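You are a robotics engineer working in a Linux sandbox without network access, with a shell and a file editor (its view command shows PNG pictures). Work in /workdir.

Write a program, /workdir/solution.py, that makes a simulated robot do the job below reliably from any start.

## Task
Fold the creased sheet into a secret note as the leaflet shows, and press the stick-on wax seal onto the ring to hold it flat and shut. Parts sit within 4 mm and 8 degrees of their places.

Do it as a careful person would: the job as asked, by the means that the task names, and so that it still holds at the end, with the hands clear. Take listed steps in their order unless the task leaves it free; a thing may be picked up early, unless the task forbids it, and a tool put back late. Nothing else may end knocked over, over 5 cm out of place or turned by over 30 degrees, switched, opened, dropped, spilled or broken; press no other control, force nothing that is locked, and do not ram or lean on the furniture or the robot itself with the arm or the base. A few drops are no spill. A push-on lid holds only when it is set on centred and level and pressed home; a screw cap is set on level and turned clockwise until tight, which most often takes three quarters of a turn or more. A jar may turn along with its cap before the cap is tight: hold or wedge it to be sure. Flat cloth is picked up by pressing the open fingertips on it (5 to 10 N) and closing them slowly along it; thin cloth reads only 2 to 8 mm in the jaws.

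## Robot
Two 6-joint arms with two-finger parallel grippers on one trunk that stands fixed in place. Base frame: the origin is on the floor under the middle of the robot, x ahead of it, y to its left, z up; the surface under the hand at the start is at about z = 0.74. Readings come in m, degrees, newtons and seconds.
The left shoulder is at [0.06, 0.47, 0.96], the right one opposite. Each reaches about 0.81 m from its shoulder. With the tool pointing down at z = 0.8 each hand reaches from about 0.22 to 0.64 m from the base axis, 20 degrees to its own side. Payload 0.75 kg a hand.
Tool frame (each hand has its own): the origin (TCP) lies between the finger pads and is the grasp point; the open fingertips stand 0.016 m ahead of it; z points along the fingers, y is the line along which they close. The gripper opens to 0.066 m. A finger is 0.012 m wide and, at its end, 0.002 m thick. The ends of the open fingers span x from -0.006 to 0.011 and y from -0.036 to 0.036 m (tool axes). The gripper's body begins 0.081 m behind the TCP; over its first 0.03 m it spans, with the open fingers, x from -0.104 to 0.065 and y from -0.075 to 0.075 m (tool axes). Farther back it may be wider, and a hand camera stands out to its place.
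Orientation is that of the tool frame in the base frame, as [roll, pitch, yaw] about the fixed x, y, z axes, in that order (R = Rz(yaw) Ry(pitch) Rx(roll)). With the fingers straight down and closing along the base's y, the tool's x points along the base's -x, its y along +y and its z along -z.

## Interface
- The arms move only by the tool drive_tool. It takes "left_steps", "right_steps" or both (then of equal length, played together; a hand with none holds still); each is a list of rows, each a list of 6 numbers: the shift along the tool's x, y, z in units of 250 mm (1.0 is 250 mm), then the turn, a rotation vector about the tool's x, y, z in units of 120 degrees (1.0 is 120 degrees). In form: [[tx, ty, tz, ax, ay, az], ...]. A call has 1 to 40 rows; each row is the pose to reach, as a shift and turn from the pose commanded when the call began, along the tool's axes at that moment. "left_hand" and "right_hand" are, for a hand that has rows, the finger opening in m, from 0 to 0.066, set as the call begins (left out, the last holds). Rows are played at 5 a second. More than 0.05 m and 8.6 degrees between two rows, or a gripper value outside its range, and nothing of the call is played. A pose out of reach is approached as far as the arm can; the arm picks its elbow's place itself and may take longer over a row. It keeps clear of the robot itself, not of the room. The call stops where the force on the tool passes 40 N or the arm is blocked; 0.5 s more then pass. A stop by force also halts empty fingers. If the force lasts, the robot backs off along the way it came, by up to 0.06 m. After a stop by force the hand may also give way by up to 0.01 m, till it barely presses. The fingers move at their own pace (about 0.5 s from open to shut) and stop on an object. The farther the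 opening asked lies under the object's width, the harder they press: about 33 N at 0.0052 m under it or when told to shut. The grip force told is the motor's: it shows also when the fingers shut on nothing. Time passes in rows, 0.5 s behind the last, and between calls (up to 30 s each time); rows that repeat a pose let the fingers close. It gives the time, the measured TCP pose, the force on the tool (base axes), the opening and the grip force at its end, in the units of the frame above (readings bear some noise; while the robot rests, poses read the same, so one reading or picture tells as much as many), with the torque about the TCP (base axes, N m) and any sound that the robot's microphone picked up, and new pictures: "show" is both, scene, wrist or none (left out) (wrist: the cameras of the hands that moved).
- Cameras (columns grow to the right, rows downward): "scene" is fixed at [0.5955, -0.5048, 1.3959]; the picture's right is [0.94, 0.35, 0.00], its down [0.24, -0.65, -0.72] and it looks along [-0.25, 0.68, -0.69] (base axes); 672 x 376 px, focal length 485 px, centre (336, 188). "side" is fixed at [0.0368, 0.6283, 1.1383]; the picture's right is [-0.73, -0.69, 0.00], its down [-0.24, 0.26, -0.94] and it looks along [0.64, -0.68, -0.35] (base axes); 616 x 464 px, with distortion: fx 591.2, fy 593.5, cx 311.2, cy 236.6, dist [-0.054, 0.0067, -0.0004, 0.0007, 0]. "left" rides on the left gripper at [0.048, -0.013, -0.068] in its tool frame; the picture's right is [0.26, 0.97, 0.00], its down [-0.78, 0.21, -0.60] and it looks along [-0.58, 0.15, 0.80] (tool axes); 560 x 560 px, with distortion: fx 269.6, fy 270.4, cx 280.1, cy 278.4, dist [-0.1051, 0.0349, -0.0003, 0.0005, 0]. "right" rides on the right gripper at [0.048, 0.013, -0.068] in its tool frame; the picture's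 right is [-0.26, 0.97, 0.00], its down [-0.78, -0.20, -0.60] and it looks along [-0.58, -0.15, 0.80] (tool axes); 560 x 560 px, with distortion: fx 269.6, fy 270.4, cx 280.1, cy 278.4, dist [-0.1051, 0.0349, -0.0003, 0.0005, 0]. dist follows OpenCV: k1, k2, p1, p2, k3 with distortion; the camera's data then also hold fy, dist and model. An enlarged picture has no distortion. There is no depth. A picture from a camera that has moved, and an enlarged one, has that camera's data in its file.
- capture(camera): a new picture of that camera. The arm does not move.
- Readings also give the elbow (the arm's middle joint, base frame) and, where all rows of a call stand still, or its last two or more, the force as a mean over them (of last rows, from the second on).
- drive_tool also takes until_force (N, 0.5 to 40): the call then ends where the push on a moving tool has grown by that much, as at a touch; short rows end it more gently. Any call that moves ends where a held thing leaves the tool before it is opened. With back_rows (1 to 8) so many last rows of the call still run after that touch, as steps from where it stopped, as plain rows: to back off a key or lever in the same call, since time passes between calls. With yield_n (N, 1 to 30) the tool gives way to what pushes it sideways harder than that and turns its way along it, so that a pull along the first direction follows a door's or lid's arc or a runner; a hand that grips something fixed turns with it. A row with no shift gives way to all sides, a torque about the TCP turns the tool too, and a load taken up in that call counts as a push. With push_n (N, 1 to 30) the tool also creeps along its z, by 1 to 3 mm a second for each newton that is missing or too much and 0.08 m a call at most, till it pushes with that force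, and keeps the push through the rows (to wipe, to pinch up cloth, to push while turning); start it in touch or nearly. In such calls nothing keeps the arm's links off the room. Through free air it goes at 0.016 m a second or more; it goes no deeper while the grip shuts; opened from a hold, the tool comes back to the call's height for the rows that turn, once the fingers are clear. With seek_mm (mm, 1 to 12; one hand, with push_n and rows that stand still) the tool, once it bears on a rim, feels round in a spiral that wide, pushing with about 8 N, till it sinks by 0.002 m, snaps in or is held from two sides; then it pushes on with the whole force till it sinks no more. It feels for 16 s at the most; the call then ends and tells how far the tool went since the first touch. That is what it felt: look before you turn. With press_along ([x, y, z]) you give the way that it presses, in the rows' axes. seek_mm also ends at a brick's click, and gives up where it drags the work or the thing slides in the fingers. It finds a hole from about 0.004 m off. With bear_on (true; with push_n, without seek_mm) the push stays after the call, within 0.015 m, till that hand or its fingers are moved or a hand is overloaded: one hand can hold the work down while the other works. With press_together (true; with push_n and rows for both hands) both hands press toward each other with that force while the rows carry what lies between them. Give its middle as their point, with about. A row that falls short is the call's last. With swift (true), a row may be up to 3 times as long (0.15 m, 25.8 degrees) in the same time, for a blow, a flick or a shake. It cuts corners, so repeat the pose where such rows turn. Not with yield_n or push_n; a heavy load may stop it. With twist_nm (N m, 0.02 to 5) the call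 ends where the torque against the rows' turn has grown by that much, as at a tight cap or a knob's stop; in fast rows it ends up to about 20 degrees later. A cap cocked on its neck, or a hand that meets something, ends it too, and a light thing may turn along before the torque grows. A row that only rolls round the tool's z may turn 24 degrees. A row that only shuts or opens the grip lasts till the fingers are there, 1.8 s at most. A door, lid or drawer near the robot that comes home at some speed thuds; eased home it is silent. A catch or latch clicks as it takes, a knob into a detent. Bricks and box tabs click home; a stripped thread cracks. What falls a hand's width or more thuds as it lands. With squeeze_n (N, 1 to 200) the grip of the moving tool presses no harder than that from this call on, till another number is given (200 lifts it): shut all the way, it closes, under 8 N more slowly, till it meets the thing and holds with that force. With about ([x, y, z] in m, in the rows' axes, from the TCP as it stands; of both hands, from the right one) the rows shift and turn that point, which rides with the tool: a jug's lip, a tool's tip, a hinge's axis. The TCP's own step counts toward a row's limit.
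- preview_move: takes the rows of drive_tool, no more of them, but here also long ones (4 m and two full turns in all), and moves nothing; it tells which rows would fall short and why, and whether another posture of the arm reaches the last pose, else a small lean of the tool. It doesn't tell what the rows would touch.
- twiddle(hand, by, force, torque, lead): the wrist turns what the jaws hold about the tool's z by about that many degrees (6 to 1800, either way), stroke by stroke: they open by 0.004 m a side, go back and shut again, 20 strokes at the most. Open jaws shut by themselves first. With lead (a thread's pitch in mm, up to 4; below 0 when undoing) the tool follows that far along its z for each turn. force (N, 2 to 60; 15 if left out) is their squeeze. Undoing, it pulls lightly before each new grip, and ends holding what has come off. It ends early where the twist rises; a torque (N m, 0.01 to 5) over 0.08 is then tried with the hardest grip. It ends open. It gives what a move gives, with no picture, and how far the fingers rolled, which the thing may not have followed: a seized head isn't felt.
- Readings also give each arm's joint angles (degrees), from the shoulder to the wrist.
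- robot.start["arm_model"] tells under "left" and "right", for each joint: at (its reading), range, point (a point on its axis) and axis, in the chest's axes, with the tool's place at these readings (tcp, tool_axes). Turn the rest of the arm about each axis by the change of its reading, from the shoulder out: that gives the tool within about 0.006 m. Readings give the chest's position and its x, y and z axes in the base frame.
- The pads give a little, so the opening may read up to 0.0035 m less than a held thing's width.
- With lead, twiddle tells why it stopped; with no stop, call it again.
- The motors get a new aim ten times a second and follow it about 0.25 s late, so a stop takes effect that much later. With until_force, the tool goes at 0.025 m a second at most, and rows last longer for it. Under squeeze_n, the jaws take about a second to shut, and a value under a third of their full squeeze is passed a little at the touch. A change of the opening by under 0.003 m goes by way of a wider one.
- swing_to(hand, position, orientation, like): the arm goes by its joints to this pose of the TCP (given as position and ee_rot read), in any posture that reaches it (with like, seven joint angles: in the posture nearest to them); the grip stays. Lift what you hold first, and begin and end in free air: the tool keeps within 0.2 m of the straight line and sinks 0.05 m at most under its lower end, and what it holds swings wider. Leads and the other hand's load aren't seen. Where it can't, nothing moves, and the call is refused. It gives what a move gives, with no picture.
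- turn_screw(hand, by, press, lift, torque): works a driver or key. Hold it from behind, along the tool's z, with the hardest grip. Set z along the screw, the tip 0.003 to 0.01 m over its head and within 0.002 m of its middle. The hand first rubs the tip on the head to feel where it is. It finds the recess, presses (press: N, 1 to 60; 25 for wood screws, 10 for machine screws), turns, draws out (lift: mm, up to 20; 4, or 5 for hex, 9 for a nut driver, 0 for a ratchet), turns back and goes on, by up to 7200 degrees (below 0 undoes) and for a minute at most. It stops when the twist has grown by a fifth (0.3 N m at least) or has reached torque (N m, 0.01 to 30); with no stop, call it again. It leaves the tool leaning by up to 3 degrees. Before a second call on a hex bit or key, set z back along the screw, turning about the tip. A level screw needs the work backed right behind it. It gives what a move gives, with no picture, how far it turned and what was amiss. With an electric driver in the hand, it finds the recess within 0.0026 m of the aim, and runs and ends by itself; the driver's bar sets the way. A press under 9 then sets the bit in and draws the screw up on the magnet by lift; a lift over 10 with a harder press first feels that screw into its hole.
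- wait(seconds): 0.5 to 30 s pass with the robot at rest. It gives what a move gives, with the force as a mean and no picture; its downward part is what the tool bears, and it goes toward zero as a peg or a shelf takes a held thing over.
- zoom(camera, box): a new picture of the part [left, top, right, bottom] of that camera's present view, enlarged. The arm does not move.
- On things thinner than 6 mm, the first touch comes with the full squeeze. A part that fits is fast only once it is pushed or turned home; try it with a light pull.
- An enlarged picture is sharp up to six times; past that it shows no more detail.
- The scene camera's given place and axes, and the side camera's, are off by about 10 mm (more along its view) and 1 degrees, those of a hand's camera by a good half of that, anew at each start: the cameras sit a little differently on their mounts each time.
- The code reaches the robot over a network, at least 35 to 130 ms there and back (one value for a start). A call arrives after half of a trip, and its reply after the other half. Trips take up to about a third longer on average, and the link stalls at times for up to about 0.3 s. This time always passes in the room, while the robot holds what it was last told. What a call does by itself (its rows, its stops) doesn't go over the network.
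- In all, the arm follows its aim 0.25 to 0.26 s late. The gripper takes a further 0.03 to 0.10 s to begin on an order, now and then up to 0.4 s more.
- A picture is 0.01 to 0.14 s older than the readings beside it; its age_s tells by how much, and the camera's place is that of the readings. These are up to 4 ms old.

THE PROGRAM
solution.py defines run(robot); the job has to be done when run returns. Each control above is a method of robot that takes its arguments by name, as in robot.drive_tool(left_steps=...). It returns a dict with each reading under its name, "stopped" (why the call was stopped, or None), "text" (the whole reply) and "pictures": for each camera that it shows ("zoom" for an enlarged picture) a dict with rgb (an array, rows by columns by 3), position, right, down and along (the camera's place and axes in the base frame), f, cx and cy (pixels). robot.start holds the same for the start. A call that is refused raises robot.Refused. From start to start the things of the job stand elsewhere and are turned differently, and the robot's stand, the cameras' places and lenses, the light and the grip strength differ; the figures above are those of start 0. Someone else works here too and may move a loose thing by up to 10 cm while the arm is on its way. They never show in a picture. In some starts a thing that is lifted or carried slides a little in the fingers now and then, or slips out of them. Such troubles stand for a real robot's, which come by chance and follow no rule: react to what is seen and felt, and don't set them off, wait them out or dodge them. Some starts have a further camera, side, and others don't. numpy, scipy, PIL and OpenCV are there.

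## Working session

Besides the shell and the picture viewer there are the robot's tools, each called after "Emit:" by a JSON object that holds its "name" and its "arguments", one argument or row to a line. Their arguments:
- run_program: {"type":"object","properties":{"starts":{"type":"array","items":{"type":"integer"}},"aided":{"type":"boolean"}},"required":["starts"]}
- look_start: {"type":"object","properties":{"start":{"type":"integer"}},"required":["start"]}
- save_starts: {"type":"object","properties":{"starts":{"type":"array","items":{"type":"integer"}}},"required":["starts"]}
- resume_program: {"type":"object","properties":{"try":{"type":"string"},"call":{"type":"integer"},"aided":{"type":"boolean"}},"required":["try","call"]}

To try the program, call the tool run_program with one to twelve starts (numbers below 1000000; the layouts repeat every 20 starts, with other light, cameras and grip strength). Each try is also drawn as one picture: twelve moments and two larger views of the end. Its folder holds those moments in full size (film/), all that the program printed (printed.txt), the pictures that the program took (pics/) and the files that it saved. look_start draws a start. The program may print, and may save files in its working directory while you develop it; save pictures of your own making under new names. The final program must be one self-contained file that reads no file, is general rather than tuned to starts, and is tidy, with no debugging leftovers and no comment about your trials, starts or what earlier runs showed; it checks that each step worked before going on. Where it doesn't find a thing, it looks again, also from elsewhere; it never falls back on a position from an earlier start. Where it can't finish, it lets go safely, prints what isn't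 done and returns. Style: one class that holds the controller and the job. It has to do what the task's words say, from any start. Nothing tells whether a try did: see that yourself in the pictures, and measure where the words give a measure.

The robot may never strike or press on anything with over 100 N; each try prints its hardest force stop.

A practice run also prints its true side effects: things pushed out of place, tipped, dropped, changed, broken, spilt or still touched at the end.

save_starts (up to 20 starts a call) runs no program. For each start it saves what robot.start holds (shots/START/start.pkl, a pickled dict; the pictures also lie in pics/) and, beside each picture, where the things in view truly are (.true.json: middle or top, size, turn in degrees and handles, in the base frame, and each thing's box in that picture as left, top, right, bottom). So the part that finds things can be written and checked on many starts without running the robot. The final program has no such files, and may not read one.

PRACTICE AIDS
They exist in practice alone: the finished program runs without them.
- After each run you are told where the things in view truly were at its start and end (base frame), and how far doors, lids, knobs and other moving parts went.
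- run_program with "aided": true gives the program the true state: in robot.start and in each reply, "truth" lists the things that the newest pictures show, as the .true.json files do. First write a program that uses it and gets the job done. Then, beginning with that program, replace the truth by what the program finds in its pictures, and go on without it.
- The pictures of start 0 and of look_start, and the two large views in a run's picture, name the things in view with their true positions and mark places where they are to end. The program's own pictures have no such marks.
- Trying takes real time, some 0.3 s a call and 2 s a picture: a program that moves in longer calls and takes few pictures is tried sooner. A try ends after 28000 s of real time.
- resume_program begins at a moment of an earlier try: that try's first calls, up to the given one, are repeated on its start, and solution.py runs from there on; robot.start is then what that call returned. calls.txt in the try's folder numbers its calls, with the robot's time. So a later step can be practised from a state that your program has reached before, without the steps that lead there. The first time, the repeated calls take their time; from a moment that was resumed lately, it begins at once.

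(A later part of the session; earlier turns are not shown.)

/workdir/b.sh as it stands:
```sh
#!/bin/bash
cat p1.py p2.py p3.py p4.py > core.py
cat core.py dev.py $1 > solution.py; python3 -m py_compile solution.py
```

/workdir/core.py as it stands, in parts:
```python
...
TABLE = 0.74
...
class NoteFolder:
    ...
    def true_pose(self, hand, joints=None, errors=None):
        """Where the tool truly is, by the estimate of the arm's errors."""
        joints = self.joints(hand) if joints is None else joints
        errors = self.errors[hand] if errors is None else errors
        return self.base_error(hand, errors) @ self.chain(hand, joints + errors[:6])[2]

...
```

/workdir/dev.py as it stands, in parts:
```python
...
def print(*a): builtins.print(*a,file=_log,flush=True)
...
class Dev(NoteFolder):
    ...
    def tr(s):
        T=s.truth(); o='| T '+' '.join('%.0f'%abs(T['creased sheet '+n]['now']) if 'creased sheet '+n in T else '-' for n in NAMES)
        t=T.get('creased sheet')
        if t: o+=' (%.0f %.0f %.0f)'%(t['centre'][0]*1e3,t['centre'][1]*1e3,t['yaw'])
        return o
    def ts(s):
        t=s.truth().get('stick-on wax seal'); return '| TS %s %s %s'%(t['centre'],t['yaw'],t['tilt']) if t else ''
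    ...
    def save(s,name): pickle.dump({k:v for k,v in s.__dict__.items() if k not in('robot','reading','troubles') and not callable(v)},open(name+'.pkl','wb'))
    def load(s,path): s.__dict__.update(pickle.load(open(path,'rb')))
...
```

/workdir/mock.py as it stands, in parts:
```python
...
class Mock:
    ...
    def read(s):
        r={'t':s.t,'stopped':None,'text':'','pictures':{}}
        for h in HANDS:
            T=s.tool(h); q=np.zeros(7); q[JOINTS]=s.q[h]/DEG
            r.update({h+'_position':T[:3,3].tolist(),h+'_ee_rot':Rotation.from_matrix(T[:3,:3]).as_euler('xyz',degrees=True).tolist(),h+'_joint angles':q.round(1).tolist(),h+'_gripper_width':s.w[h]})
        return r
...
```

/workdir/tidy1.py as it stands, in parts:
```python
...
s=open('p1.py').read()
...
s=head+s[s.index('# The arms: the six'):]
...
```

Emit:
{"name": "resume_program", "arguments": {
  "try": "060_start1020",
  "call": 219,
  "aided": true
}}

```text
start 1020: the program ran to its end; ended at 501 s after 11 calls; force stops 0; side effects: none; picture: runs/063_start1020/film.png
truly, at the start (base frame, m): creased sheet middle [0.486, 0.108, 0.74], turned 97.0 degrees; stick-on wax seal middle [0.503, -0.147, 0.787], turned -65.0 degrees; creased sheet hem middle [0.414, 0.099, 0.749], turned to 19.9 degrees (shut 180.0, open 0.0); grooved post middle [0.315, -0.365, 0.785], turned 0.0 degrees; grooved post middle [0.38, -0.365, 0.785], turned 180.0 degrees; seal holder middle [0.531, -0.133, 0.762], turned -65.0 degrees; creased sheet front flap middle [0.561, 0.117, 0.75], turned to 17.8 degrees (shut 180.0, open 0.0); creased sheet right corner middle [0.563, 0.236, 0.751], turned to -16.0 degrees (shut -180.0, open 0.0); grooved post middle [0.315, -0.43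, 0.785], turned -90.0 degrees; grooved post middle [0.38, -0.43, 0.785], turned -90.0 degrees; creased sheet left corner middle [0.592, 0.003, 0.751], turned to -16.0 degrees (shut -180.0, open 0.0); post box roof middle [0.51, -0.395, 0.765], turned -90.0 degrees
truly, at the end (base frame, m): creased sheet middle [0.407, 0.028, 0.74], turned 3.0 degrees; stick-on wax seal middle [0.503, -0.147, 0.787], turned -65.0 degrees; grooved post middle [0.315, -0.365, 0.785], turned 0.0 degrees; grooved post middle [0.38, -0.365, 0.785], turned 180.0 degrees; grooved post middle [0.315, -0.43, 0.785], turned -90.0 degrees; grooved post middle [0.38, -0.43, 0.785], turned -90.0 degrees; post box roof middle [0.51, -0.395, 0.765], turned -90.0 degrees; creased sheet hem middle [0.403, 0.1, 0.749], turned to 19.6 degrees (shut 180.0, open 0.0); seal holder middle [0.531, -0.133, 0.762], turned -65.0 degrees; post box base middle [0.435, -0.57, 0.75], turned -90.0 degrees; creased sheet left corner middle [0.311, 0.004, 0.748], turned to -162.1 degrees (shut -180.0, open 0.0); creased sheet front flap middle [0.407, 0.013, 0.744], turned to 174.7 degrees (shut 180.0, open 0.0); creased sheet right corner middle [0.524, 0.034, 0.749], turned to -16.0 degrees (shut -180.0, open 0.0)
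truly, parts that move: creased sheet hem turns from 180 (shut) to 0 (open) degrees: 19.9 at the start, 19.6 to 19.9 on the way, 19.6 at the end; creased sheet front flap turns from 180 (shut) to 0 (open) degrees: 17.8 at the start, 17.8 to 180.1 on the way, 174.7 at the end; creased sheet right corner turns from -180 (shut) to 0 (open) degrees: -16 at the start, -16 to -16 on the way, -16 at the end; creased sheet left corner turns from -180 (shut) to 0 (open) degrees: -16 at the start, -162.3 to -16 on the way, -162.1 at the end
```

```bash
cd /workdir && cut -c1-260 runs/063_start1020/log.txt; sleep 75; cat /tmp/t43.txt
```

```text
!! t484 glide RuntimeError('the left hand was stopped: out of reach') | T 180 162 16 20 (416 39 2) ['left hand out of reach, approached as far as the arm can: row 1 (row 1: the arm would meet the other arm; short by 0.004 m and 0.0 degrees)']
parked [319.  309.4 961. ] [ 318.8 -311.   961. ] 0.004 | T 175 162 16 20 (407 28 3)
215
0 press 34 g2 [145. 161. 166. 177.] g3 [146. 156. 159. 165.] margin [10. 13. 16.]
1 lift 14 g2 [114. 119. 126. 158.] g3 [177. 184. 185. 192.] margin [11. 12. 17.]
1 press 31 g2 [ 73.  80.  94. 103.] g3 [130. 162. 175. 180.] margin [12. 13. 17.]
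2 lift 15 g2 [162. 165. 174. 178.] g3 [106. 106. 115. 146.] margin [10. 11. 16.]
2 press 29 g2 [116. 148. 152. 170.] g3 [133. 134. 136. 141.] margin [10. 11. 17.]
3 lift 31 g2 [140. 158. 159. 176.] g3 [169. 182. 183. 185.] margin [12. 14. 20.]
3 press 35 g2 [142. 147. 156. 164.] g3 [126. 151. 151. 157.] margin [14. 18. 20.]
4 lift 26 g2 [82. 87. 89. 92.] g3 [113. 135. 148. 153.] margin [13. 14. 18.]
```

```bash
cd /workdir && cat > ex14.py <<'E'
import inspect
class Faulty(Dev):
    def play(s,hand,aims):
        low=s.true_pose(hand)[2,3]<TABLE+0.1
        if s.rng.random()<(0.012 if len(aims)<4 else 0.04)*(1 if low else 0.2):
            k=int(s.rng.integers(len(aims)))+1; Dev.play(s,hand,aims[:k])
            raise RuntimeError('INJECTED %d/%d in '%(k,len(aims))+'<'.join(f.function for f in inspect.stack()[1:14] if f.function not in ('method','follow','persist','run','<module>'))[:70])
        Dev.play(s,hand,aims)
def run(robot):
    f=Faulty(robot); f.rng=np.random.default_rng(int(abs(robot.start['left_position'][0])*1e5)+int(time.time())%1000)
    try: f.run(); print('END t%.0f'%f.reading['t'],f.tr(),f.ts())
    except Exception: print(traceback.format_exc()[-900:]); raise
E
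./b.sh ex14.py
```

```text
(no output)
```

Emit:
{"name": "run_program", "arguments": {
  "starts": [220,222,225,229,231,233,236,239],
  "aided": true
}}

```text
start 220: the program ran to its end; ended at 1045 s after 531 calls; force stops 0; side effects: none; picture: runs/064_start220/film.png
truly, at the start (base frame, m): creased sheet middle [0.486, 0.108, 0.74], turned 97.0 degrees; stick-on wax seal middle [0.503, -0.147, 0.787], turned -65.0 degrees; creased sheet hem middle [0.414, 0.1, 0.749], turned to 19.9 degrees (shut 180.0, open 0.0); grooved post middle [0.315, -0.365, 0.785], turned 0.0 degrees; seal holder middle [0.531, -0.133, 0.762], turned -65.0 degrees; grooved post middle [0.38, -0.365, 0.785], turned -180.0 degrees; creased sheet right corner middle [0.563, 0.236, 0.751], turned to -16.0 degrees (shut -180.0, open 0.0); creased sheet front flap middle [0.561, 0.118, 0.75], turned to 17.8 degrees (shut 180.0, open 0.0); grooved post middle [0.315, -0.43, 0.785], turned -90.0 degrees; grooved post middle [0.38, -0.43, 0.785], turned -90.0 degrees; creased sheet left corner middle [0.592, 0.003, 0.751], turned to -16.0 degrees (shut -180.0, open 0.0); post box roof middle [0.51, -0.395, 0.765], turned -90.0 degrees; leaflet middle [0.728, 0.113, 0.873], turned -86.0 degrees
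truly, at the end (base frame, m): creased sheet middle [0.351, 0.016, 0.74], turned 6.0 degrees; stick-on wax seal middle [0.353, -0.001, 0.744], turned 6.0 degrees; grooved post middle [0.315, -0.365, 0.785], turned 0.0 degrees; grooved post middle [0.38, -0.365, 0.785], turned -180.0 degrees; grooved post middle [0.315, -0.43, 0.785], turned -90.0 degrees; grooved post middle [0.38, -0.43, 0.785], turned -90.0 degrees; post box roof middle [0.51, -0.395, 0.765], turned -90.0 degrees; seal holder middle [0.531, -0.133, 0.762], turned -65.0 degrees; creased sheet hem middle [0.349, 0.035, 0.742], turned to 180.0 degrees (shut 180.0, open 0.0); post box base middle [0.435, -0.57, 0.75], turned -90.0 degrees; creased sheet left corner middle [0.258, -0.014, 0.741], turned to -180.0 degrees (shut -180.0, open 0.0); creased sheet front flap middle [0.353, 0.001, 0.741], turned to 179.9 degrees (shut 180.0, open 0.0); creased sheet right corner middle [0.448, 0.006, 0.741], turned to -180.0 degrees (shut -180.0, open 0.0)
truly, parts that move: creased sheet hem turns from 180 (shut) to 0 (open) degrees: 19.9 at the start, 19 to 180.1 on the way, 180 at the end; creased sheet right corner turns from -180 (shut) to 0 (open) degrees: -16 at the start, -180.1 to -16 on the way, -180 at the end; creased sheet front flap turns from 180 (shut) to 0 (open) degrees: 17.8 at the start, 16.9 to 180.1 on the way, 179.9 at the end; creased sheet left corner turns from -180 (shut) to 0 (open) degrees: -16 at the start, -180.1 to -16 on the way, -180 at the end

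start 222: the program ran to its end; ended at 986 s after 479 calls; force stops 0; side effects: none; picture: runs/064_start222/film.png
truly, at the start (base frame, m): creased sheet middle [0.408, 0.105, 0.74], turned -143.0 degrees; stick-on wax seal middle [0.411, -0.096, 0.787], turned -121.0 degrees; creased sheet front flap middle [0.363, 0.166, 0.75], turned to 17.8 degrees (shut 180.0, open 0.0); creased sheet right corner middle [0.258, 0.11, 0.751], turned to -16.0 degrees (shut -180.0, open 0.0); creased sheet left corner middle [0.447, 0.25, 0.751], turned to -16.0 degrees (shut -180.0, open 0.0); seal holder middle [0.438, -0.112, 0.762], turned -121.0 degrees; creased sheet hem middle [0.451, 0.048, 0.749], turned to 19.9 degrees (shut 180.0, open 0.0); grooved post middle [0.315, -0.315, 0.785], turned 0.0 degrees; grooved post middle [0.38, -0.315, 0.785], turned -180.0 degrees; grooved post middle [0.315, -0.38, 0.785], turned -90.0 degrees; grooved post middle [0.38, -0.38, 0.785], turned -90.0 degrees
truly, at the end (base frame, m): creased sheet middle [0.363, 0.026, 0.74], turned 4.0 degrees; stick-on wax seal middle [0.366, 0.009, 0.744], turned 4.0 degrees; grooved post middle [0.315, -0.315, 0.785], turned 0.0 degrees; grooved post middle [0.38, -0.315, 0.785], turned -180.0 degrees; grooved post middle [0.315, -0.38, 0.785], turned -90.0 degrees; grooved post middle [0.38, -0.38, 0.785], turned -90.0 degrees; post box roof middle [0.51, -0.345, 0.765], turned -90.0 degrees; seal holder middle [0.438, -0.112, 0.762], turned -121.0 degrees; post box base middle [0.435, -0.52, 0.75], turned -90.0 degrees; creased sheet hem middle [0.362, 0.045, 0.742], turned to 180.1 degrees (shut 180.0, open 0.0); creased sheet front flap middle [0.365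, 0.012, 0.741], turned to 179.9 degrees (shut 180.0, open 0.0); creased sheet left corner middle [0.27, -0.001, 0.741], turned to -180.0 degrees (shut -180.0, open 0.0); creased sheet right corner middle [0.46, 0.013, 0.741], turned to -180.0 degrees (shut -180.0, open 0.0); slotted wall middle [0.328, -0.705, 0.783], turned -90.0 degrees; plywood wall middle [0.366, -0.705, 0.783], turned -90.0 degrees; plywood wall middle [0.404, -0.705, 0.783], turned -90.0 degrees
truly, parts that move: creased sheet front flap turns from 180 (shut) to 0 (open) degrees: 17.8 at the start, 17.8 to 180.1 on the way, 179.9 at the end; creased sheet right corner turns from -180 (shut) to 0 (open) degrees: -16 at the start, -180.1 to -15.9 on the way, -180 at the end; creased sheet left corner turns from -180 (shut) to 0 (open) degrees: -16 at the start, -180.1 to -16 on the way, -180 at the end; creased sheet hem turns from 180 (shut) to 0 (open) degrees: 19.9 at the start, 19.3 to 180.1 on the way, 180.1 at the end

start 225: the program ran to its end; ended at 1065 s after 535 calls; force stops 0; side effects: none; picture: runs/064_start225/film.png
truly, at the start (base frame, m): creased sheet middle [0.427, 0.242, 0.74], turned -71.0 degrees; stick-on wax seal middle [0.382, -0.127, 0.787], turned -119.0 degrees; seal holder middle [0.409, -0.142, 0.762], turned -119.0 degrees; creased sheet left corner middle [0.301, 0.321, 0.751], turned to -16.0 degrees (shut -180.0, open 0.0); creased sheet right corner middle [0.379, 0.1, 0.751], turned to -16.0 degrees (shut -180.0, open 0.0); grooved post middle [0.33, -0.315, 0.785], turned -180.0 degrees; creased sheet hem middle [0.495, 0.265, 0.749], turned to 19.9 degrees (shut 180.0, open 0.0); grooved post middle [0.265, -0.315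, 0.785], turned 0.0 degrees; creased sheet front flap middle [0.355, 0.216, 0.75], turned to 17.8 degrees (shut 180.0, open 0.0); leaflet middle [0.668, -0.014, 0.873], turned -99.0 degrees; grooved post middle [0.33, -0.38, 0.785], turned -90.0 degrees; grooved post middle [0.265, -0.38, 0.785], turned -90.0 degrees; post box roof middle [0.46, -0.345, 0.765], turned -90.0 degrees
truly, at the end (base frame, m): creased sheet middle [0.348, 0.041, 0.74], turned 3.0 degrees; stick-on wax seal middle [0.348, 0.024, 0.744], turned 2.0 degrees; grooved post middle [0.33, -0.315, 0.785], turned -180.0 degrees; grooved post middle [0.265, -0.315, 0.785], turned 0.0 degrees; grooved post middle [0.33, -0.38, 0.785], turned -90.0 degrees; grooved post middle [0.265, -0.38, 0.785], turned -90.0 degrees; post box roof middle [0.46, -0.345, 0.765], turned -90.0 degrees; seal holder middle [0.409, -0.142, 0.762], turned -119.0 degrees; post box base middle [0.385, -0.52, 0.75], turned -90.0 degrees; creased sheet hem middle [0.347, 0.06, 0.742], turned to 180.0 degrees (shut 180.0, open 0.0); creased sheet front flap middle [0.349, 0.026, 0.741], turned to 179.9 degrees (shut 180.0, open 0.0); creased sheet left corner middle [0.253, 0.016, 0.741], turned to -180.0 degrees (shut -180.0, open 0.0); creased sheet right corner middle [0.445, 0.025, 0.741], turned to -180.0 degrees (shut -180.0, open 0.0); plywood wall middle [0.316, -0.705, 0.783], turned -90.0 degrees; plywood wall middle [0.354, -0.705, 0.783], turned -90.0 degrees; slotted wall middle [0.278, -0.705, 0.783], turned -90.0 degrees
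truly, parts that move: creased sheet left corner turns from -180 (shut) to 0 (open) degrees: -16 at the start, -180.1 to -16 on the way, -180 at the end; creased sheet right corner turns from -180 (shut) to 0 (open) degrees: -16 at the start, -180.1 to -16 on the way, -180 at the end; creased sheet hem turns from 180 (shut) to 0 (open) degrees: 19.9 at the start, 16.9 to 180.1 on the way, 180 at the end; creased sheet front flap turns from 180 (shut) to 0 (open) degrees: 17.8 at the start, 17.8 to 180.1 on the way, 179.9 at the end

start 229: the program ran to its end; ended at 1079 s after 545 calls; force stops 0; side effects: none; picture: runs/064_start229/film.png
truly, at the start (base frame, m): creased sheet middle [0.424, 0.106, 0.74], turned -24.0 degrees; stick-on wax seal middle [0.434, -0.175, 0.787], turned -71.0 degrees; creased sheet hem middle [0.453, 0.171, 0.749], turned to 19.9 degrees (shut 180.0, open 0.0); creased sheet left corner middle [0.279, 0.069, 0.751], turned to -16.0 degrees (shut -180.0, open 0.0); creased sheet front flap middle [0.392, 0.036, 0.75], turned to 17.8 degrees (shut 180.0, open 0.0); seal holder middle [0.464, -0.165, 0.762], turned -71.0 degrees; creased sheet right corner middle [0.492, -0.027, 0.751], turned to -16.0 degrees (shut -180.0, open 0.0); grooved post middle [0.365, -0.365, 0.785], turned 0.0 degrees; grooved post middle [0.43, -0.365, 0.785], turned 180.0 degrees; grooved post middle [0.365, -0.43, 0.785], turned -90.0 degrees; grooved post middle [0.43, -0.43, 0.785], turned -90.0 degrees
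truly, at the end (base frame, m): creased sheet middle [0.398, 0.004, 0.74], turned -6.0 degrees; stick-on wax seal middle [0.395, -0.011, 0.744], turned -6.0 degrees; grooved post middle [0.365, -0.365, 0.785], turned 0.0 degrees; grooved post middle [0.43, -0.365, 0.785], turned 180.0 degrees; grooved post middle [0.365, -0.43, 0.785], turned -90.0 degrees; grooved post middle [0.43, -0.43, 0.785], turned -90.0 degrees; seal holder middle [0.463, -0.166, 0.762], turned -71.0 degrees; post box roof middle [0.56, -0.395, 0.765], turned -90.0 degrees; creased sheet left corner middle [0.301, -0.005, 0.741], turned to -180.0 degrees (shut -180.0, open 0.0); creased sheet front flap middle [0.397, -0.01, 0.741], turned to 179.9 degrees (shut 180.0, open 0.0); creased sheet hem middle [0.4, 0.023, 0.742], turned to 180.1 degrees (shut 180.0, open 0.0); post box base middle [0.485, -0.57, 0.75], turned -90.0 degrees; creased sheet right corner middle [0.491, -0.026, 0.741], turned to -180.0 degrees (shut -180.0, open 0.0)
truly, parts that move: creased sheet hem turns from 180 (shut) to 0 (open) degrees: 19.9 at the start, 19.2 to 180.1 on the way, 180.1 at the end; creased sheet left corner turns from -180 (shut) to 0 (open) degrees: -16 at the start, -180.1 to -16 on the way, -180 at the end; creased sheet front flap turns from 180 (shut) to 0 (open) degrees: 17.8 at the start, 17.8 to 180.1 on the way, 179.9 at the end; creased sheet right corner turns from -180 (shut) to 0 (open) degrees: -16 at the start, -180.1 to -16 on the way, -180 at the end

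start 231: the program ran to its end; ended at 1060 s after 522 calls; force stops 0; side effects: none; picture: runs/064_start231/film.png
truly, at the start (base frame, m): creased sheet middle [0.396, 0.058, 0.74], turned -110.0 degrees; stick-on wax seal middle [0.517, -0.184, 0.787], turned -69.0 degrees; creased sheet left corner middle [0.35, 0.2, 0.751], turned to -16.0 degrees (shut -180.0, open 0.0); creased sheet front flap middle [0.324, 0.084, 0.75], turned to 17.9 degrees (shut 180.0, open 0.0); creased sheet hem middle [0.463, 0.033, 0.749], turned to 20.0 degrees (shut 180.0, open 0.0); slotted wall middle [0.328, -0.805, 0.783], turned -90.0 degrees; plywood wall middle [0.366, -0.805, 0.783], turned -90.0 degrees; plywood wall middle [0.404, -0.805, 0.783], turned -90.0 degrees; plywood wall middle [0.442, -0.805, 0.783], turned -90.0 degrees; creased sheet right corner middle [0.268, -0.02, 0.751], turned to -16.0 degrees (shut -180.0, open 0.0); post box base middle [0.435, -0.62, 0.75], turned -90.0 degrees; grooved post middle [0.315, -0.48, 0.785], turned -90.0 degrees; grooved post middle [0.38, -0.48, 0.785], turned -90.0 degrees; leaflet middle [0.732, 0.09, 0.873], turned -86.0 degrees; grooved post middle [0.315, -0.415, 0.785], turned 0.0 degrees; grooved post middle [0.38, -0.415, 0.785], turned 180.0 degrees
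truly, at the end (base frame, m): creased sheet middle [0.342, 0.025, 0.74], turned 2.0 degrees; stick-on wax seal middle [0.343, 0.007, 0.744], turned 2.0 degrees; grooved post middle [0.315, -0.415, 0.785], turned 0.0 degrees; grooved post middle [0.38, -0.415, 0.785], turned 180.0 degrees; grooved post middle [0.315, -0.48, 0.785], turned -90.0 degrees; grooved post middle [0.38, -0.48, 0.785], turned -90.0 degrees; post box roof middle [0.51, -0.445, 0.765], turned -90.0 degrees; seal holder middle [0.546, -0.173, 0.762], turned -69.0 degrees; creased sheet hem middle [0.341, 0.044, 0.742], turned to 180.0 degrees (shut 180.0, open 0.0); creased sheet front flap middle [0.342, 0.01, 0.741], turned to 179.9 degrees (shut 180.0, open 0.0); creased sheet left corner middle [0.247, 0.001, 0.741], turned to -179.9 degrees (shut -180.0, open 0.0); creased sheet right corner middle [0.438, 0.008, 0.741], turned to -179.9 degrees (shut -180.0, open 0.0); post box base middle [0.435, -0.62, 0.75], turned -90.0 degrees
truly, parts that move: creased sheet left corner turns from -180 (shut) to 0 (open) degrees: -16 at the start, -180.1 to -16 on the way, -179.9 at the end; creased sheet front flap turns from 180 (shut) to 0 (open) degrees: 17.9 at the start, 17.9 to 180.1 on the way, 179.9 at the end; creased sheet hem turns from 180 (shut) to 0 (open) degrees: 20 at the start, 19.2 to 180.1 on the way, 180 at the end; creased sheet right corner turns from -180 (shut) to 0 (open) degrees: -16 at the start, -180.1 to -15.8 on the way, -179.9 at the end

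start 233: the program ran to its end; ended at 1360 s after 701 calls; force stops 0; side effects: none; picture: runs/064_start233/film.png
truly, at the start (base frame, m): creased sheet middle [0.416, 0.124, 0.74], turned -102.0 degrees; stick-on wax seal middle [0.361, -0.112, 0.787], turned -108.0 degrees; seal holder middle [0.391, -0.122, 0.762], turned -108.0 degrees; creased sheet left corner middle [0.35, 0.258, 0.751], turned to -16.0 degrees (shut -180.0, open 0.0); creased sheet front flap middle [0.342, 0.14, 0.75], turned to 17.8 degrees (shut 180.0, open 0.0); creased sheet hem middle [0.487, 0.109, 0.749], turned to 19.9 degrees (shut 180.0, open 0.0); creased sheet right corner middle [0.301, 0.029, 0.751], turned to -16.0 degrees (shut -180.0, open 0.0); grooved post middle [0.33, -0.365, 0.785], turned 180.0 degrees; grooved post middle [0.265, -0.365, 0.785], turned 0.0 degrees; leaflet middle [0.671, 0.085, 0.873], turned -82.0 degrees; grooved post middle [0.33, -0.43, 0.785], turned -90.0 degrees; grooved post middle [0.265, -0.43, 0.785], turned -90.0 degrees; post box roof middle [0.46, -0.395, 0.765], turned -90.0 degrees
truly, at the end (base frame, m): creased sheet middle [0.325, 0.05, 0.74], turned 1.0 degrees; stick-on wax seal middle [0.325, 0.033, 0.744], turned 0.0 degrees; grooved post middle [0.33, -0.365, 0.785], turned 180.0 degrees; grooved post middle [0.265, -0.365, 0.785], turned 0.0 degrees; grooved post middle [0.33, -0.43, 0.785], turned -90.0 degrees; grooved post middle [0.265, -0.43, 0.785], turned -90.0 degrees; post box roof middle [0.46, -0.395, 0.765], turned -90.0 degrees; seal holder middle [0.391, -0.122, 0.762], turned -108.0 degrees; creased sheet hem middle [0.324, 0.069, 0.742], turned to 180.0 degrees (shut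 180.0, open 0.0); post box base middle [0.385, -0.57, 0.75], turned -90.0 degrees; creased sheet front flap middle [0.325, 0.035, 0.741], turned to 180.0 degrees (shut 180.0, open 0.0); creased sheet left corner middle [0.229, 0.029, 0.741], turned to -179.8 degrees (shut -180.0, open 0.0); creased sheet right corner middle [0.421, 0.031, 0.741], turned to -179.8 degrees (shut -180.0, open 0.0); leaflet middle [0.671, 0.085, 0.873], turned -82.0 degrees
truly, parts that move: creased sheet left corner turns from -180 (shut) to 0 (open) degrees: -16 at the start, -180.1 to -16 on the way, -179.8 at the end; creased sheet front flap turns from 180 (shut) to 0 (open) degrees: 17.8 at the start, 17.8 to 180.1 on the way, 180 at the end; creased sheet hem turns from 180 (shut) to 0 (open) degrees: 19.9 at the start, 19.6 to 180.1 on the way, 180 at the end; creased sheet right corner turns from -180 (shut) to 0 (open) degrees: -16 at the start, -180.1 to -15.9 on the way, -179.8 at the end

start 236: the program ran to its end; ended at 1122 s after 576 calls; force stops 0; side effects: none; picture: runs/064_start236/film.png
truly, at the start (base frame, m): creased sheet middle [0.364, 0.035, 0.74], turned -91.0 degrees; stick-on wax seal middle [0.319, -0.23, 0.787], turned -114.0 degrees; creased sheet left corner middle [0.274, 0.155, 0.751], turned to -16.0 degrees (shut -180.0, open 0.0); creased sheet front flap middle [0.289, 0.037, 0.75], turned to 17.8 degrees (shut 180.0, open 0.0); creased sheet hem middle [0.436, 0.034, 0.749], turned to 19.9 degrees (shut 180.0, open 0.0); seal holder middle [0.348, -0.243, 0.762], turned -114.0 degrees; creased sheet right corner middle [0.269, -0.08, 0.751], turned to -16.0 degrees (shut -180.0, open 0.0); leaflet middle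 [0.614, -0.008, 0.873], turned -79.0 degrees; grooved post middle [0.33, -0.465, 0.785], turned -180.0 degrees; grooved post middle [0.265, -0.465, 0.785], turned 0.0 degrees; grooved post middle [0.33, -0.53, 0.785], turned -90.0 degrees; grooved post middle [0.265, -0.53, 0.785], turned -90.0 degrees; post box roof middle [0.46, -0.495, 0.765], turned -90.0 degrees
truly, at the end (base frame, m): creased sheet middle [0.33, -0.013, 0.74], turned 6.0 degrees; stick-on wax seal middle [0.331, -0.03, 0.744], turned 6.0 degrees; seal holder middle [0.348, -0.243, 0.762], turned -114.0 degrees; grooved post middle [0.33, -0.465, 0.785], turned -180.0 degrees; grooved post middle [0.265, -0.465, 0.785], turned 0.0 degrees; grooved post middle [0.33, -0.53, 0.785], turned -90.0 degrees; grooved post middle [0.265, -0.53, 0.785], turned -90.0 degrees; post box roof middle [0.46, -0.495, 0.765], turned -90.0 degrees; creased sheet left corner middle [0.237, -0.042, 0.741], turned to -179.8 degrees (shut -180.0, open 0.0); creased sheet front flap middle [0.331, -0.027, 0.741], turned to 180.0 degrees (shut 180.0, open 0.0); creased sheet right corner middle [0.427, -0.023, 0.741], turned to -179.8 degrees (shut -180.0, open 0.0); creased sheet hem middle [0.328, 0.006, 0.742], turned to 180.0 degrees (shut 180.0, open 0.0); post box base middle [0.385, -0.67, 0.75], turned -90.0 degrees; leaflet middle [0.614, -0.008, 0.873], turned -79.0 degrees
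truly, parts that move: creased sheet left corner turns from -180 (shut) to 0 (open) degrees: -16 at the start, -180.1 to -16 on the way, -179.8 at the end; creased sheet front flap turns from 180 (shut) to 0 (open) degrees: 17.8 at the start, 16.7 to 180.1 on the way, 180 at the end; creased sheet hem turns from 180 (shut) to 0 (open) degrees: 19.9 at the start, 19.4 to 180.1 on the way, 180 at the end; creased sheet right corner turns from -180 (shut) to 0 (open) degrees: -16 at the start, -180.1 to -15.9 on the way, -179.8 at the end

start 239: the program ran to its end; ended at 1074 s after 530 calls; force stops 0; side effects: none; picture: runs/064_start239/film.png
truly, at the start (base frame, m): creased sheet middle [0.412, 0.103, 0.74], turned 9.0 degrees; stick-on wax seal middle [0.42, -0.076, 0.787], turned -127.0 degrees; seal holder middle [0.445, -0.095, 0.762], turned -127.0 degrees; creased sheet left corner middle [0.311, -0.008, 0.751], turned to -16.0 degrees (shut -180.0, open 0.0); creased sheet hem middle [0.4, 0.173, 0.749], turned to 19.9 degrees (shut 180.0, open 0.0); creased sheet front flap middle [0.424, 0.028, 0.75], turned to 17.8 degrees (shut 180.0, open 0.0); grooved post middle [0.315, -0.315, 0.785], turned 0.0 degrees; grooved post middle [0.38, -0.315, 0.785], turned -180.0 degrees; creased sheet right corner middle [0.542, 0.03, 0.751], turned to -16.0 degrees (shut -180.0, open 0.0); grooved post middle [0.315, -0.38, 0.785], turned -90.0 degrees; grooved post middle [0.38, -0.38, 0.785], turned -90.0 degrees; post box roof middle [0.51, -0.345, 0.765], turned -90.0 degrees
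truly, at the end (base frame, m): creased sheet middle [0.342, 0.045, 0.74], turned 15.0 degrees; stick-on wax seal middle [0.347, 0.028, 0.744], turned 16.0 degrees; grooved post middle [0.315, -0.315, 0.785], turned 0.0 degrees; grooved post middle [0.38, -0.315, 0.785], turned -180.0 degrees; grooved post middle [0.315, -0.38, 0.785], turned -90.0 degrees; grooved post middle [0.38, -0.38, 0.785], turned -90.0 degrees; post box roof middle [0.51, -0.345, 0.765], turned -90.0 degrees; seal holder middle [0.445, -0.095, 0.762], turned -127.0 degrees; post box base middle [0.435, -0.52, 0.75], turned -90.0 degrees; creased sheet hem middle [0.337, 0.063, 0.742], turned to 180.0 degrees (shut 180.0, open 0.0); creased sheet front flap middle [0.346, 0.031, 0.741], turned to 179.9 degrees (shut 180.0, open 0.0); creased sheet right corner middle [0.44, 0.051, 0.741], turned to -180.0 degrees (shut -180.0, open 0.0); creased sheet left corner middle [0.255, 0.0, 0.741], turned to -180.0 degrees (shut -180.0, open 0.0); slotted wall middle [0.328, -0.705, 0.783], turned -90.0 degrees; plywood wall middle [0.366, -0.705, 0.783], turned -90.0 degrees; plywood wall middle [0.404, -0.705, 0.783], turned -90.0 degrees
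truly, parts that move: creased sheet left corner turns from -180 (shut) to 0 (open) degrees: -16 at the start, -180.1 to -16 on the way, -180 at the end; creased sheet hem turns from 180 (shut) to 0 (open) degrees: 19.9 at the start, 19.6 to 180.1 on the way, 180 at the end; creased sheet front flap turns from 180 (shut) to 0 (open) degrees: 17.8 at the start, 16.9 to 180.1 on the way, 179.9 at the end; creased sheet right corner turns from -180 (shut) to 0 (open) degrees: -16 at the start, -180.1 to -16 on the way, -180 at the end
```

```bash
cd /workdir; for d in runs/064_*; do echo "== $d $(grep -c '!!' $d/log.txt)"; grep '!!\|Not done' $d/log.txt | sed "s/RuntimeError//; s/| T.*//; s/INJECTED/INJ/" | cut -c4-95; done
```

```text
== runs/064_start220 6
t109 glide ('INJ 3/5 in glide<rise<travel<look<locate<locate<bring<fold') 
t210 bear ('INJ 3/6 in push<bear<bring<fold<fold') 
t285 bear ('the left hand was stopped: out of reach') 
t559 bear ('INJ 3/6 in push<bear<drag<bring<fold<fold') 
t858 bear ('INJ 3/14 in push<bear<press<fold<fold<_run_code') 
t873 travel ('INJ 19/20 in travel<park<stand_back<_run_code<_run_module_as_main') 
== runs/064_start222 3
t498 travel ('INJ 1/22 in travel<park<locate<locate<_run_code') 
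t698 settle ('INJ 2/2 in settle<bear<bring<fold<fold') 
t730 bear ('INJ 2/6 in push<bear<bring<fold<fold') 
== runs/064_start225 6
t586 bear ('INJ 12/14 in push<bear<press<fold<fold<_run_code') 
t638 settle ('INJ 2/2 in settle<bear<bring<fold<fold') 
t643 travel ('INJ 11/17 in travel<park<stand_back<_run_code<_run_module_as_main') 
t738 bear ('INJ 3/6 in push<bear<bring<fold<fold') 
t911 settle ('INJ 2/2 in settle<set_seal<seal_note<seal_note<_run_code<_run_module_as_main')
t928 travel ('INJ 15/20 in travel<park<stand_back<_run_code<_run_module_as_main') 
== runs/064_start229 7
t152 glide ('INJ 16/25 in glide<lift<fold<fold<_run_code<_run_module_as_main') 
t194 bear ('INJ 5/6 in push<bear<bring<fold<fold') 
t239 glide ('INJ 10/11 in glide<lift<fold<fold<_run_code<_run_module_as_main') 
t571 bear ('INJ 1/6 in push<bear<bring<fold<fold') 
t847 travel ('INJ 19/20 in travel<approach<bring<seal_note<seal_note') 
t897 glide ('INJ 4/5 in glide<pick_seal<seal_note<seal_note<_run_code') 
t940 glide ('INJ 5/6 in glide<bear<bring<seal_note<seal_note') 
== runs/064_start231 7
t31 travel ('INJ 9/18 in travel<look<calibrate<prepare<_run_code') 
t122 glide ('INJ 6/6 in glide<bear<drag<turn_sheet<bring<fold') 
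t527 settle ('INJ 2/2 in settle<bear<drag<bring<fold<fold') 
t670 bear ('INJ 10/14 in push<bear<press<fold<fold<_run_code') 
t749 glide ('INJ 1/5 in glide<rise<travel<park<locate<locate') 
t832 travel ('INJ 18/23 in travel<park<fold<fold<_run_code') 
t851 travel ('INJ 19/34 in travel<look<locate<locate<_run_code<_run_module_as_main') 
== runs/064_start233 14
t166 travel ('INJ 4/17 in travel<look<locate<locate<_run_code<_run_module_as_main') 
t243 glide ('INJ 1/4 in glide<press<fold<fold<_run_code<_run_module_as_main') 
t310 glide ('INJ 4/6 in glide<bear<bring<fold<fold') 
t425 settle ('INJ 2/2 in settle<bear<press<fold<fold<_run_code') 
t476 glide ('INJ 1/6 in glide<bear<bring<fold<fold') 
t684 glide ('INJ 3/6 in glide<bear<bring<fold<fold') 
t750 glide ('INJ 3/4 in glide<press<fold<fold<_run_code<_run_module_as_main') 
t780 travel ('INJ 4/10 in travel<look<locate<locate<_run_code<_run_module_as_main') 
t835 glide ('INJ 1/5 in glide<lift<fold<fold<_run_code<_run_module_as_main') 
t848 travel ('INJ 10/22 in travel<park<stand_back<_run_code<_run_module_as_main') 
t940 glide ('INJ 4/5 in glide<rise<travel<park<locate<locate') 
t1025 bear ('INJ 14/14 in push<bear<press<fold<fold<_run_code') 
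t1108 travel ('INJ 9/22 in travel<pick_seal<seal_note<seal_note<_run_code') 
t1177 glide ('INJ 1/5 in glide<pick_seal<seal_note<seal_note<_run_code') 
== runs/064_start236 9
t92 travel ('INJ 15/23 in travel<approach<drag<turn_sheet<bring<fold<fold') 
t479 settle ('INJ 1/2 in settle<bear<bring<fold<fold') 
t533 bear ('the left hand was stopped: out of reach') 
t630 travel ('INJ 15/21 in travel<look<locate<locate<_run_code<_run_module_as_main') 
t667 bear ('INJ 2/6 in push<bear<drag<bring<fold<fold') 
t760 glide ('INJ 3/5 in glide<rise<travel<park<locate<locate') 
t804 bear ('INJ 2/6 in push<bear<bring<fold<fold') 
t902 confirm ('the sheet has been moved') 
t955 bear ('INJ 3/14 in push<bear<press<fold<fold<_run_code') 
== runs/064_start239 8
t379 settle ('INJ 1/2 in settle<bear<press<fold<fold<_run_code') 
t684 glide ('INJ 4/4 in glide<press<fold<fold<_run_code<_run_module_as_main') 
t730 glide ('INJ 3/6 in glide<bear<drag<bring<seal_note<seal_note') 
t771 glide ('INJ 3/6 in glide<bear<bring<seal_note<seal_note') 
t837 settle ('INJ 1/2 in settle<set_seal<seal_note<seal_note<_run_code<_run_module_as_main')
t855 travel ('INJ 16/19 in travel<park<stand_back<_run_code<_run_module_as_main') 
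t935 bear ('INJ 1/15 in push<bear<seal_note<seal_note<_run_code<_run_module_as_main') 
t959 travel ('INJ 15/17 in travel<look<locate<locate<_run_code<_run_module_as_main') 
```

```bash
cd /workdir && grep -h "out of reach" runs/064_*/log.txt | sed 's/.*| T/T/' | cut -c1-200; for d in runs/064_* runs/05[01]_start1[02]9; do echo $d $(grep "set_seal" $d/log.txt | grep -v INJ | tail -1 | cut -c1-40) $(grep "seal_note True" $d/log.txt | cut -c1-100); done; grep "check_grasp\|set_seal\|seal_note" runs/064_start229/log.txt | grep -v INJ | cut -c1-170 | tail -7; python3 - <<'E'
from PIL import Image
import glob
ims=[]
for d in ('runs/064_start229','runs/060_start1029','runs/064_start231'):
    n=sorted(glob.glob(d+'/pics/*_right.png'),key=lambda s:int(s.split('/')[-1].split('_')[0]))[-1]
    ims.append(Image.open(n).convert('RGB').crop((180,110,380,310)).resize((400,400),Image.LANCZOS))
o=Image.new('RGB',(1200,400))
for k,i in enumerate(ims): o.paste(i,(400*k,0))
o.save('/tmp/m.png')
E
```

```text
T 80 16 16 19 (332 115 3) ["left hand out of reach, approached as far as the arm can: row 4 (row 4: the arm would meet the robot's body; short by 0.005 m and 1.0 degrees)"]
T 180 180 16 20 (366 -49 -3) ["left hand out of reach, approached as far as the arm can: row 3 (row 3: the arm would meet the robot's body; short by 0.011 m and 2.0 degrees)"]
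runs/064_start220 t979 set_seal ring [ 2. -17. 1.5] g t1041 seal_note True miss 1.2 | TS [0.353, -0.001, 0.744] 6.0 2 | T 180 180 180 180 (351 16 6)
runs/064_start222 t916 set_seal ring [ 1.3 -17.1 1.5] g t982 seal_note True miss 1.7 | TS [0.366, 0.009, 0.744] 4.0 2 | T 180 180 180 180 (363 26 4)
runs/064_start225 t994 set_seal ring [ 1.7 -16.7 1.5] g t1061 seal_note True miss 1.3 | TS [0.348, 0.024, 0.744] 2.0 2 | T 180 180 180 180 (348 41 3)
runs/064_start229 t1010 set_seal ring [ 1.6 -17.7 1.5] t1075 seal_note True miss 2.0 | TS [0.395, -0.011, 0.744] -6.0 2 | T 180 180 180 180 (398 4 -6)
runs/064_start231 t983 set_seal ring [ 1.1 -17.3 1.5] g t1056 seal_note True miss 1.2 | TS [0.343, 0.007, 0.744] 2.0 2 | T 180 180 180 180 (342 25 2)
runs/064_start233 t1286 set_seal ring [ 4.1 -17.8 1.5] t1355 seal_note True miss 1.8 | TS [0.325, 0.033, 0.744] 0.0 0 | T 180 180 180 180 (325 50 1)
runs/064_start236 t1060 set_seal ring [ 0.8 -17.3 1.5] t1118 seal_note True miss 0.5 | TS [0.331, -0.03, 0.744] 6.0 0 | T 180 180 180 180 (330 -13 6)
runs/064_start239 t915 set_seal ring [ 3.5 -17.3 1.5] g t1069 seal_note True miss 1.1 | TS [0.347, 0.028, 0.744] 16.0 2 | T 180 180 180 180 (342 45 15)
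runs/050_start109 t816 set_seal ring [ 1.7 -17.1 1.5] g t887 seal_note True miss 1.2 | TS [0.392, -0.009, 0.744] -1.0 2 | T 180 180 180 180 (393 8 -1)
t978 check_grasp miss [0.9 3.3 8.5] ring [  0.5 -17.6] z 750.0 
t992 check_grasp miss [-0.1  1.6  0.6] ring [  1.2 -17.9] z 742.1 
t993 check_grasp miss [0.2 0.3 7.6] ring [  1.1 -17.9] z 749.1 
t1007 check_grasp miss [-0.9  1.2  0.6] ring [  1.6 -17.7] z 742.1 
t1010 set_seal ring [  1.6 -17.7   1.5] grasp [  0.4   2.4 -90.7] | TS [0.397, -0.008, 0.744] -4.0 2 | T 180 180 180 180 (399 8 -5)
t1044 seal_note False miss 1.5 | TS [0.395, -0.012, 0.743] -6.0 2 | T 180 180 180 180 (398 4 -6)
t1075 seal_note True miss 2.0 | TS [0.395, -0.011, 0.744] -6.0 2 | T 180 180 180 180 (398 4 -6)
```

View /tmp/m.png

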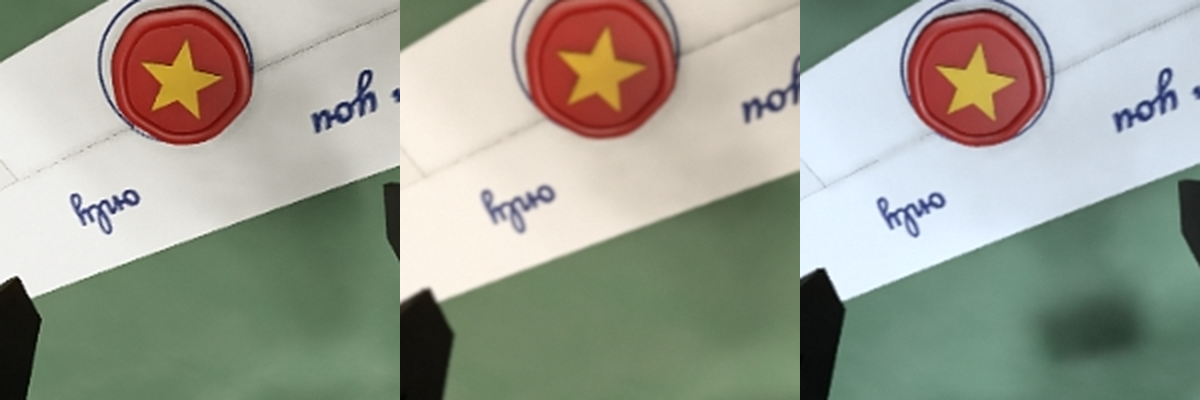

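```bash
cd /workdir && cat > t44.py <<'E'
import glob,re,sys,numpy as np
np.set_printoptions(precision=1,suppress=True,linewidth=170)
def rel(l):
    m=re.search(r'TS \[([-\d.]+), ([-\d.]+), ([-\d.]+)\] ([-\d.]+) (\d+)',l); t=re.search(r'\((-?\d+) (-?\d+) (-?\d+)\)',l)
    if not(m and t): return None
    d=(float(m[1])*1e3-int(t[1]))+1j*(float(m[2])*1e3-int(t[2])); d*=np.exp(-1j*np.radians(int(t[3]))); return d.real,d.imag,int(m[5])
rows=[]
for pat in sys.argv[1:]:
  for f in sorted(glob.glob('runs/%s_*/log.txt'%pat)):
    L=open(f).read().split('\n'); s=[l for l in L if re.match(r't\d+ set_seal',l)]; e=[l for l in L if 'seal_note True' in l]
    if s and e and rel(s[-1]) and rel(e[-1]):
        ring=[float(x) for x in re.search(r'ring \[(.*?)\]',s[-1])[1].split()]
        rows.append((*rel(s[-1]),*rel(e[-1]),*ring[:2],float(re.search(r'miss ([\d.]+)',e[-1])[1]),int(f.split('/')[1][9:])))
R=np.array(rows); print(len(R),'cols: set x y tilt | end x y tilt | ring x y | miss'); print('mean',R.mean(0)[:9]); print('std ',R.std(0)[:9]); print('min ',R.min(0)[:9]); print('max ',R.max(0)[:9])
print('dist from (0,-18)',np.percentile(np.hypot(R[:,3],R[:,4]+18),[50,90,100]))
print(R[np.argsort(-R[:,4])][:5])
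E
python3 t44.py '05[0-8]' 064; python3 -c "
import json,glob
for t in json.load(open(sorted(glob.glob('shots/0/pics/*scene.true.json'))[0])) if isinstance(json.load(open(sorted(glob.glob('shots/0/pics/*scene.true.json'))[0])),list) else []:
    if 'seal' in t['name'] or t['name']=='creased sheet': print(t)" | cut -c1-400
```

```text
49 cols: set x y tilt | end x y tilt | ring x y | miss
mean [ -0.2 -17.3   1.7  -0.2 -17.4   1.5   1.8 -17.3   1.1]
std  [0.8 0.8 0.7 0.7 0.9 0.8 1.7 0.3 0.5]
min  [ -1.7 -19.    0.   -1.6 -19.    0.   -0.1 -17.9   0.2]
max  [  1.2 -16.    2.    1.8 -15.2   2.   11.5 -16.7   2.4]
dist from (0,-18) [1.  2.  3.1]
[[ -0.6 -16.1   2.   -1.4 -15.2   2.    1.6 -17.7   2.  229. ]
 [  0.3 -16.    2.    0.3 -16.    2.    3.1 -17.1   2.  215. ]
 [  1.  -16.    2.    0.  -16.    1.    0.4 -17.3   2.2 110. ]
 [  0.7 -16.    2.    0.4 -16.    1.    1.3 -17.2   2.4 113. ]
 [  0.2 -16.    2.    0.2 -16.    1.    1.  -17.4   2.  120. ]]
```

```bash
cd /workdir && ./b.sh && cp core.py solution.py && mkdir -p old/v065 && cp p1.py p2.py p3.py p4.py core.py old/v065/; (python3 rsim.py 0 60 > r0.txt 2>&1 &)
```

```text
(no output)
```

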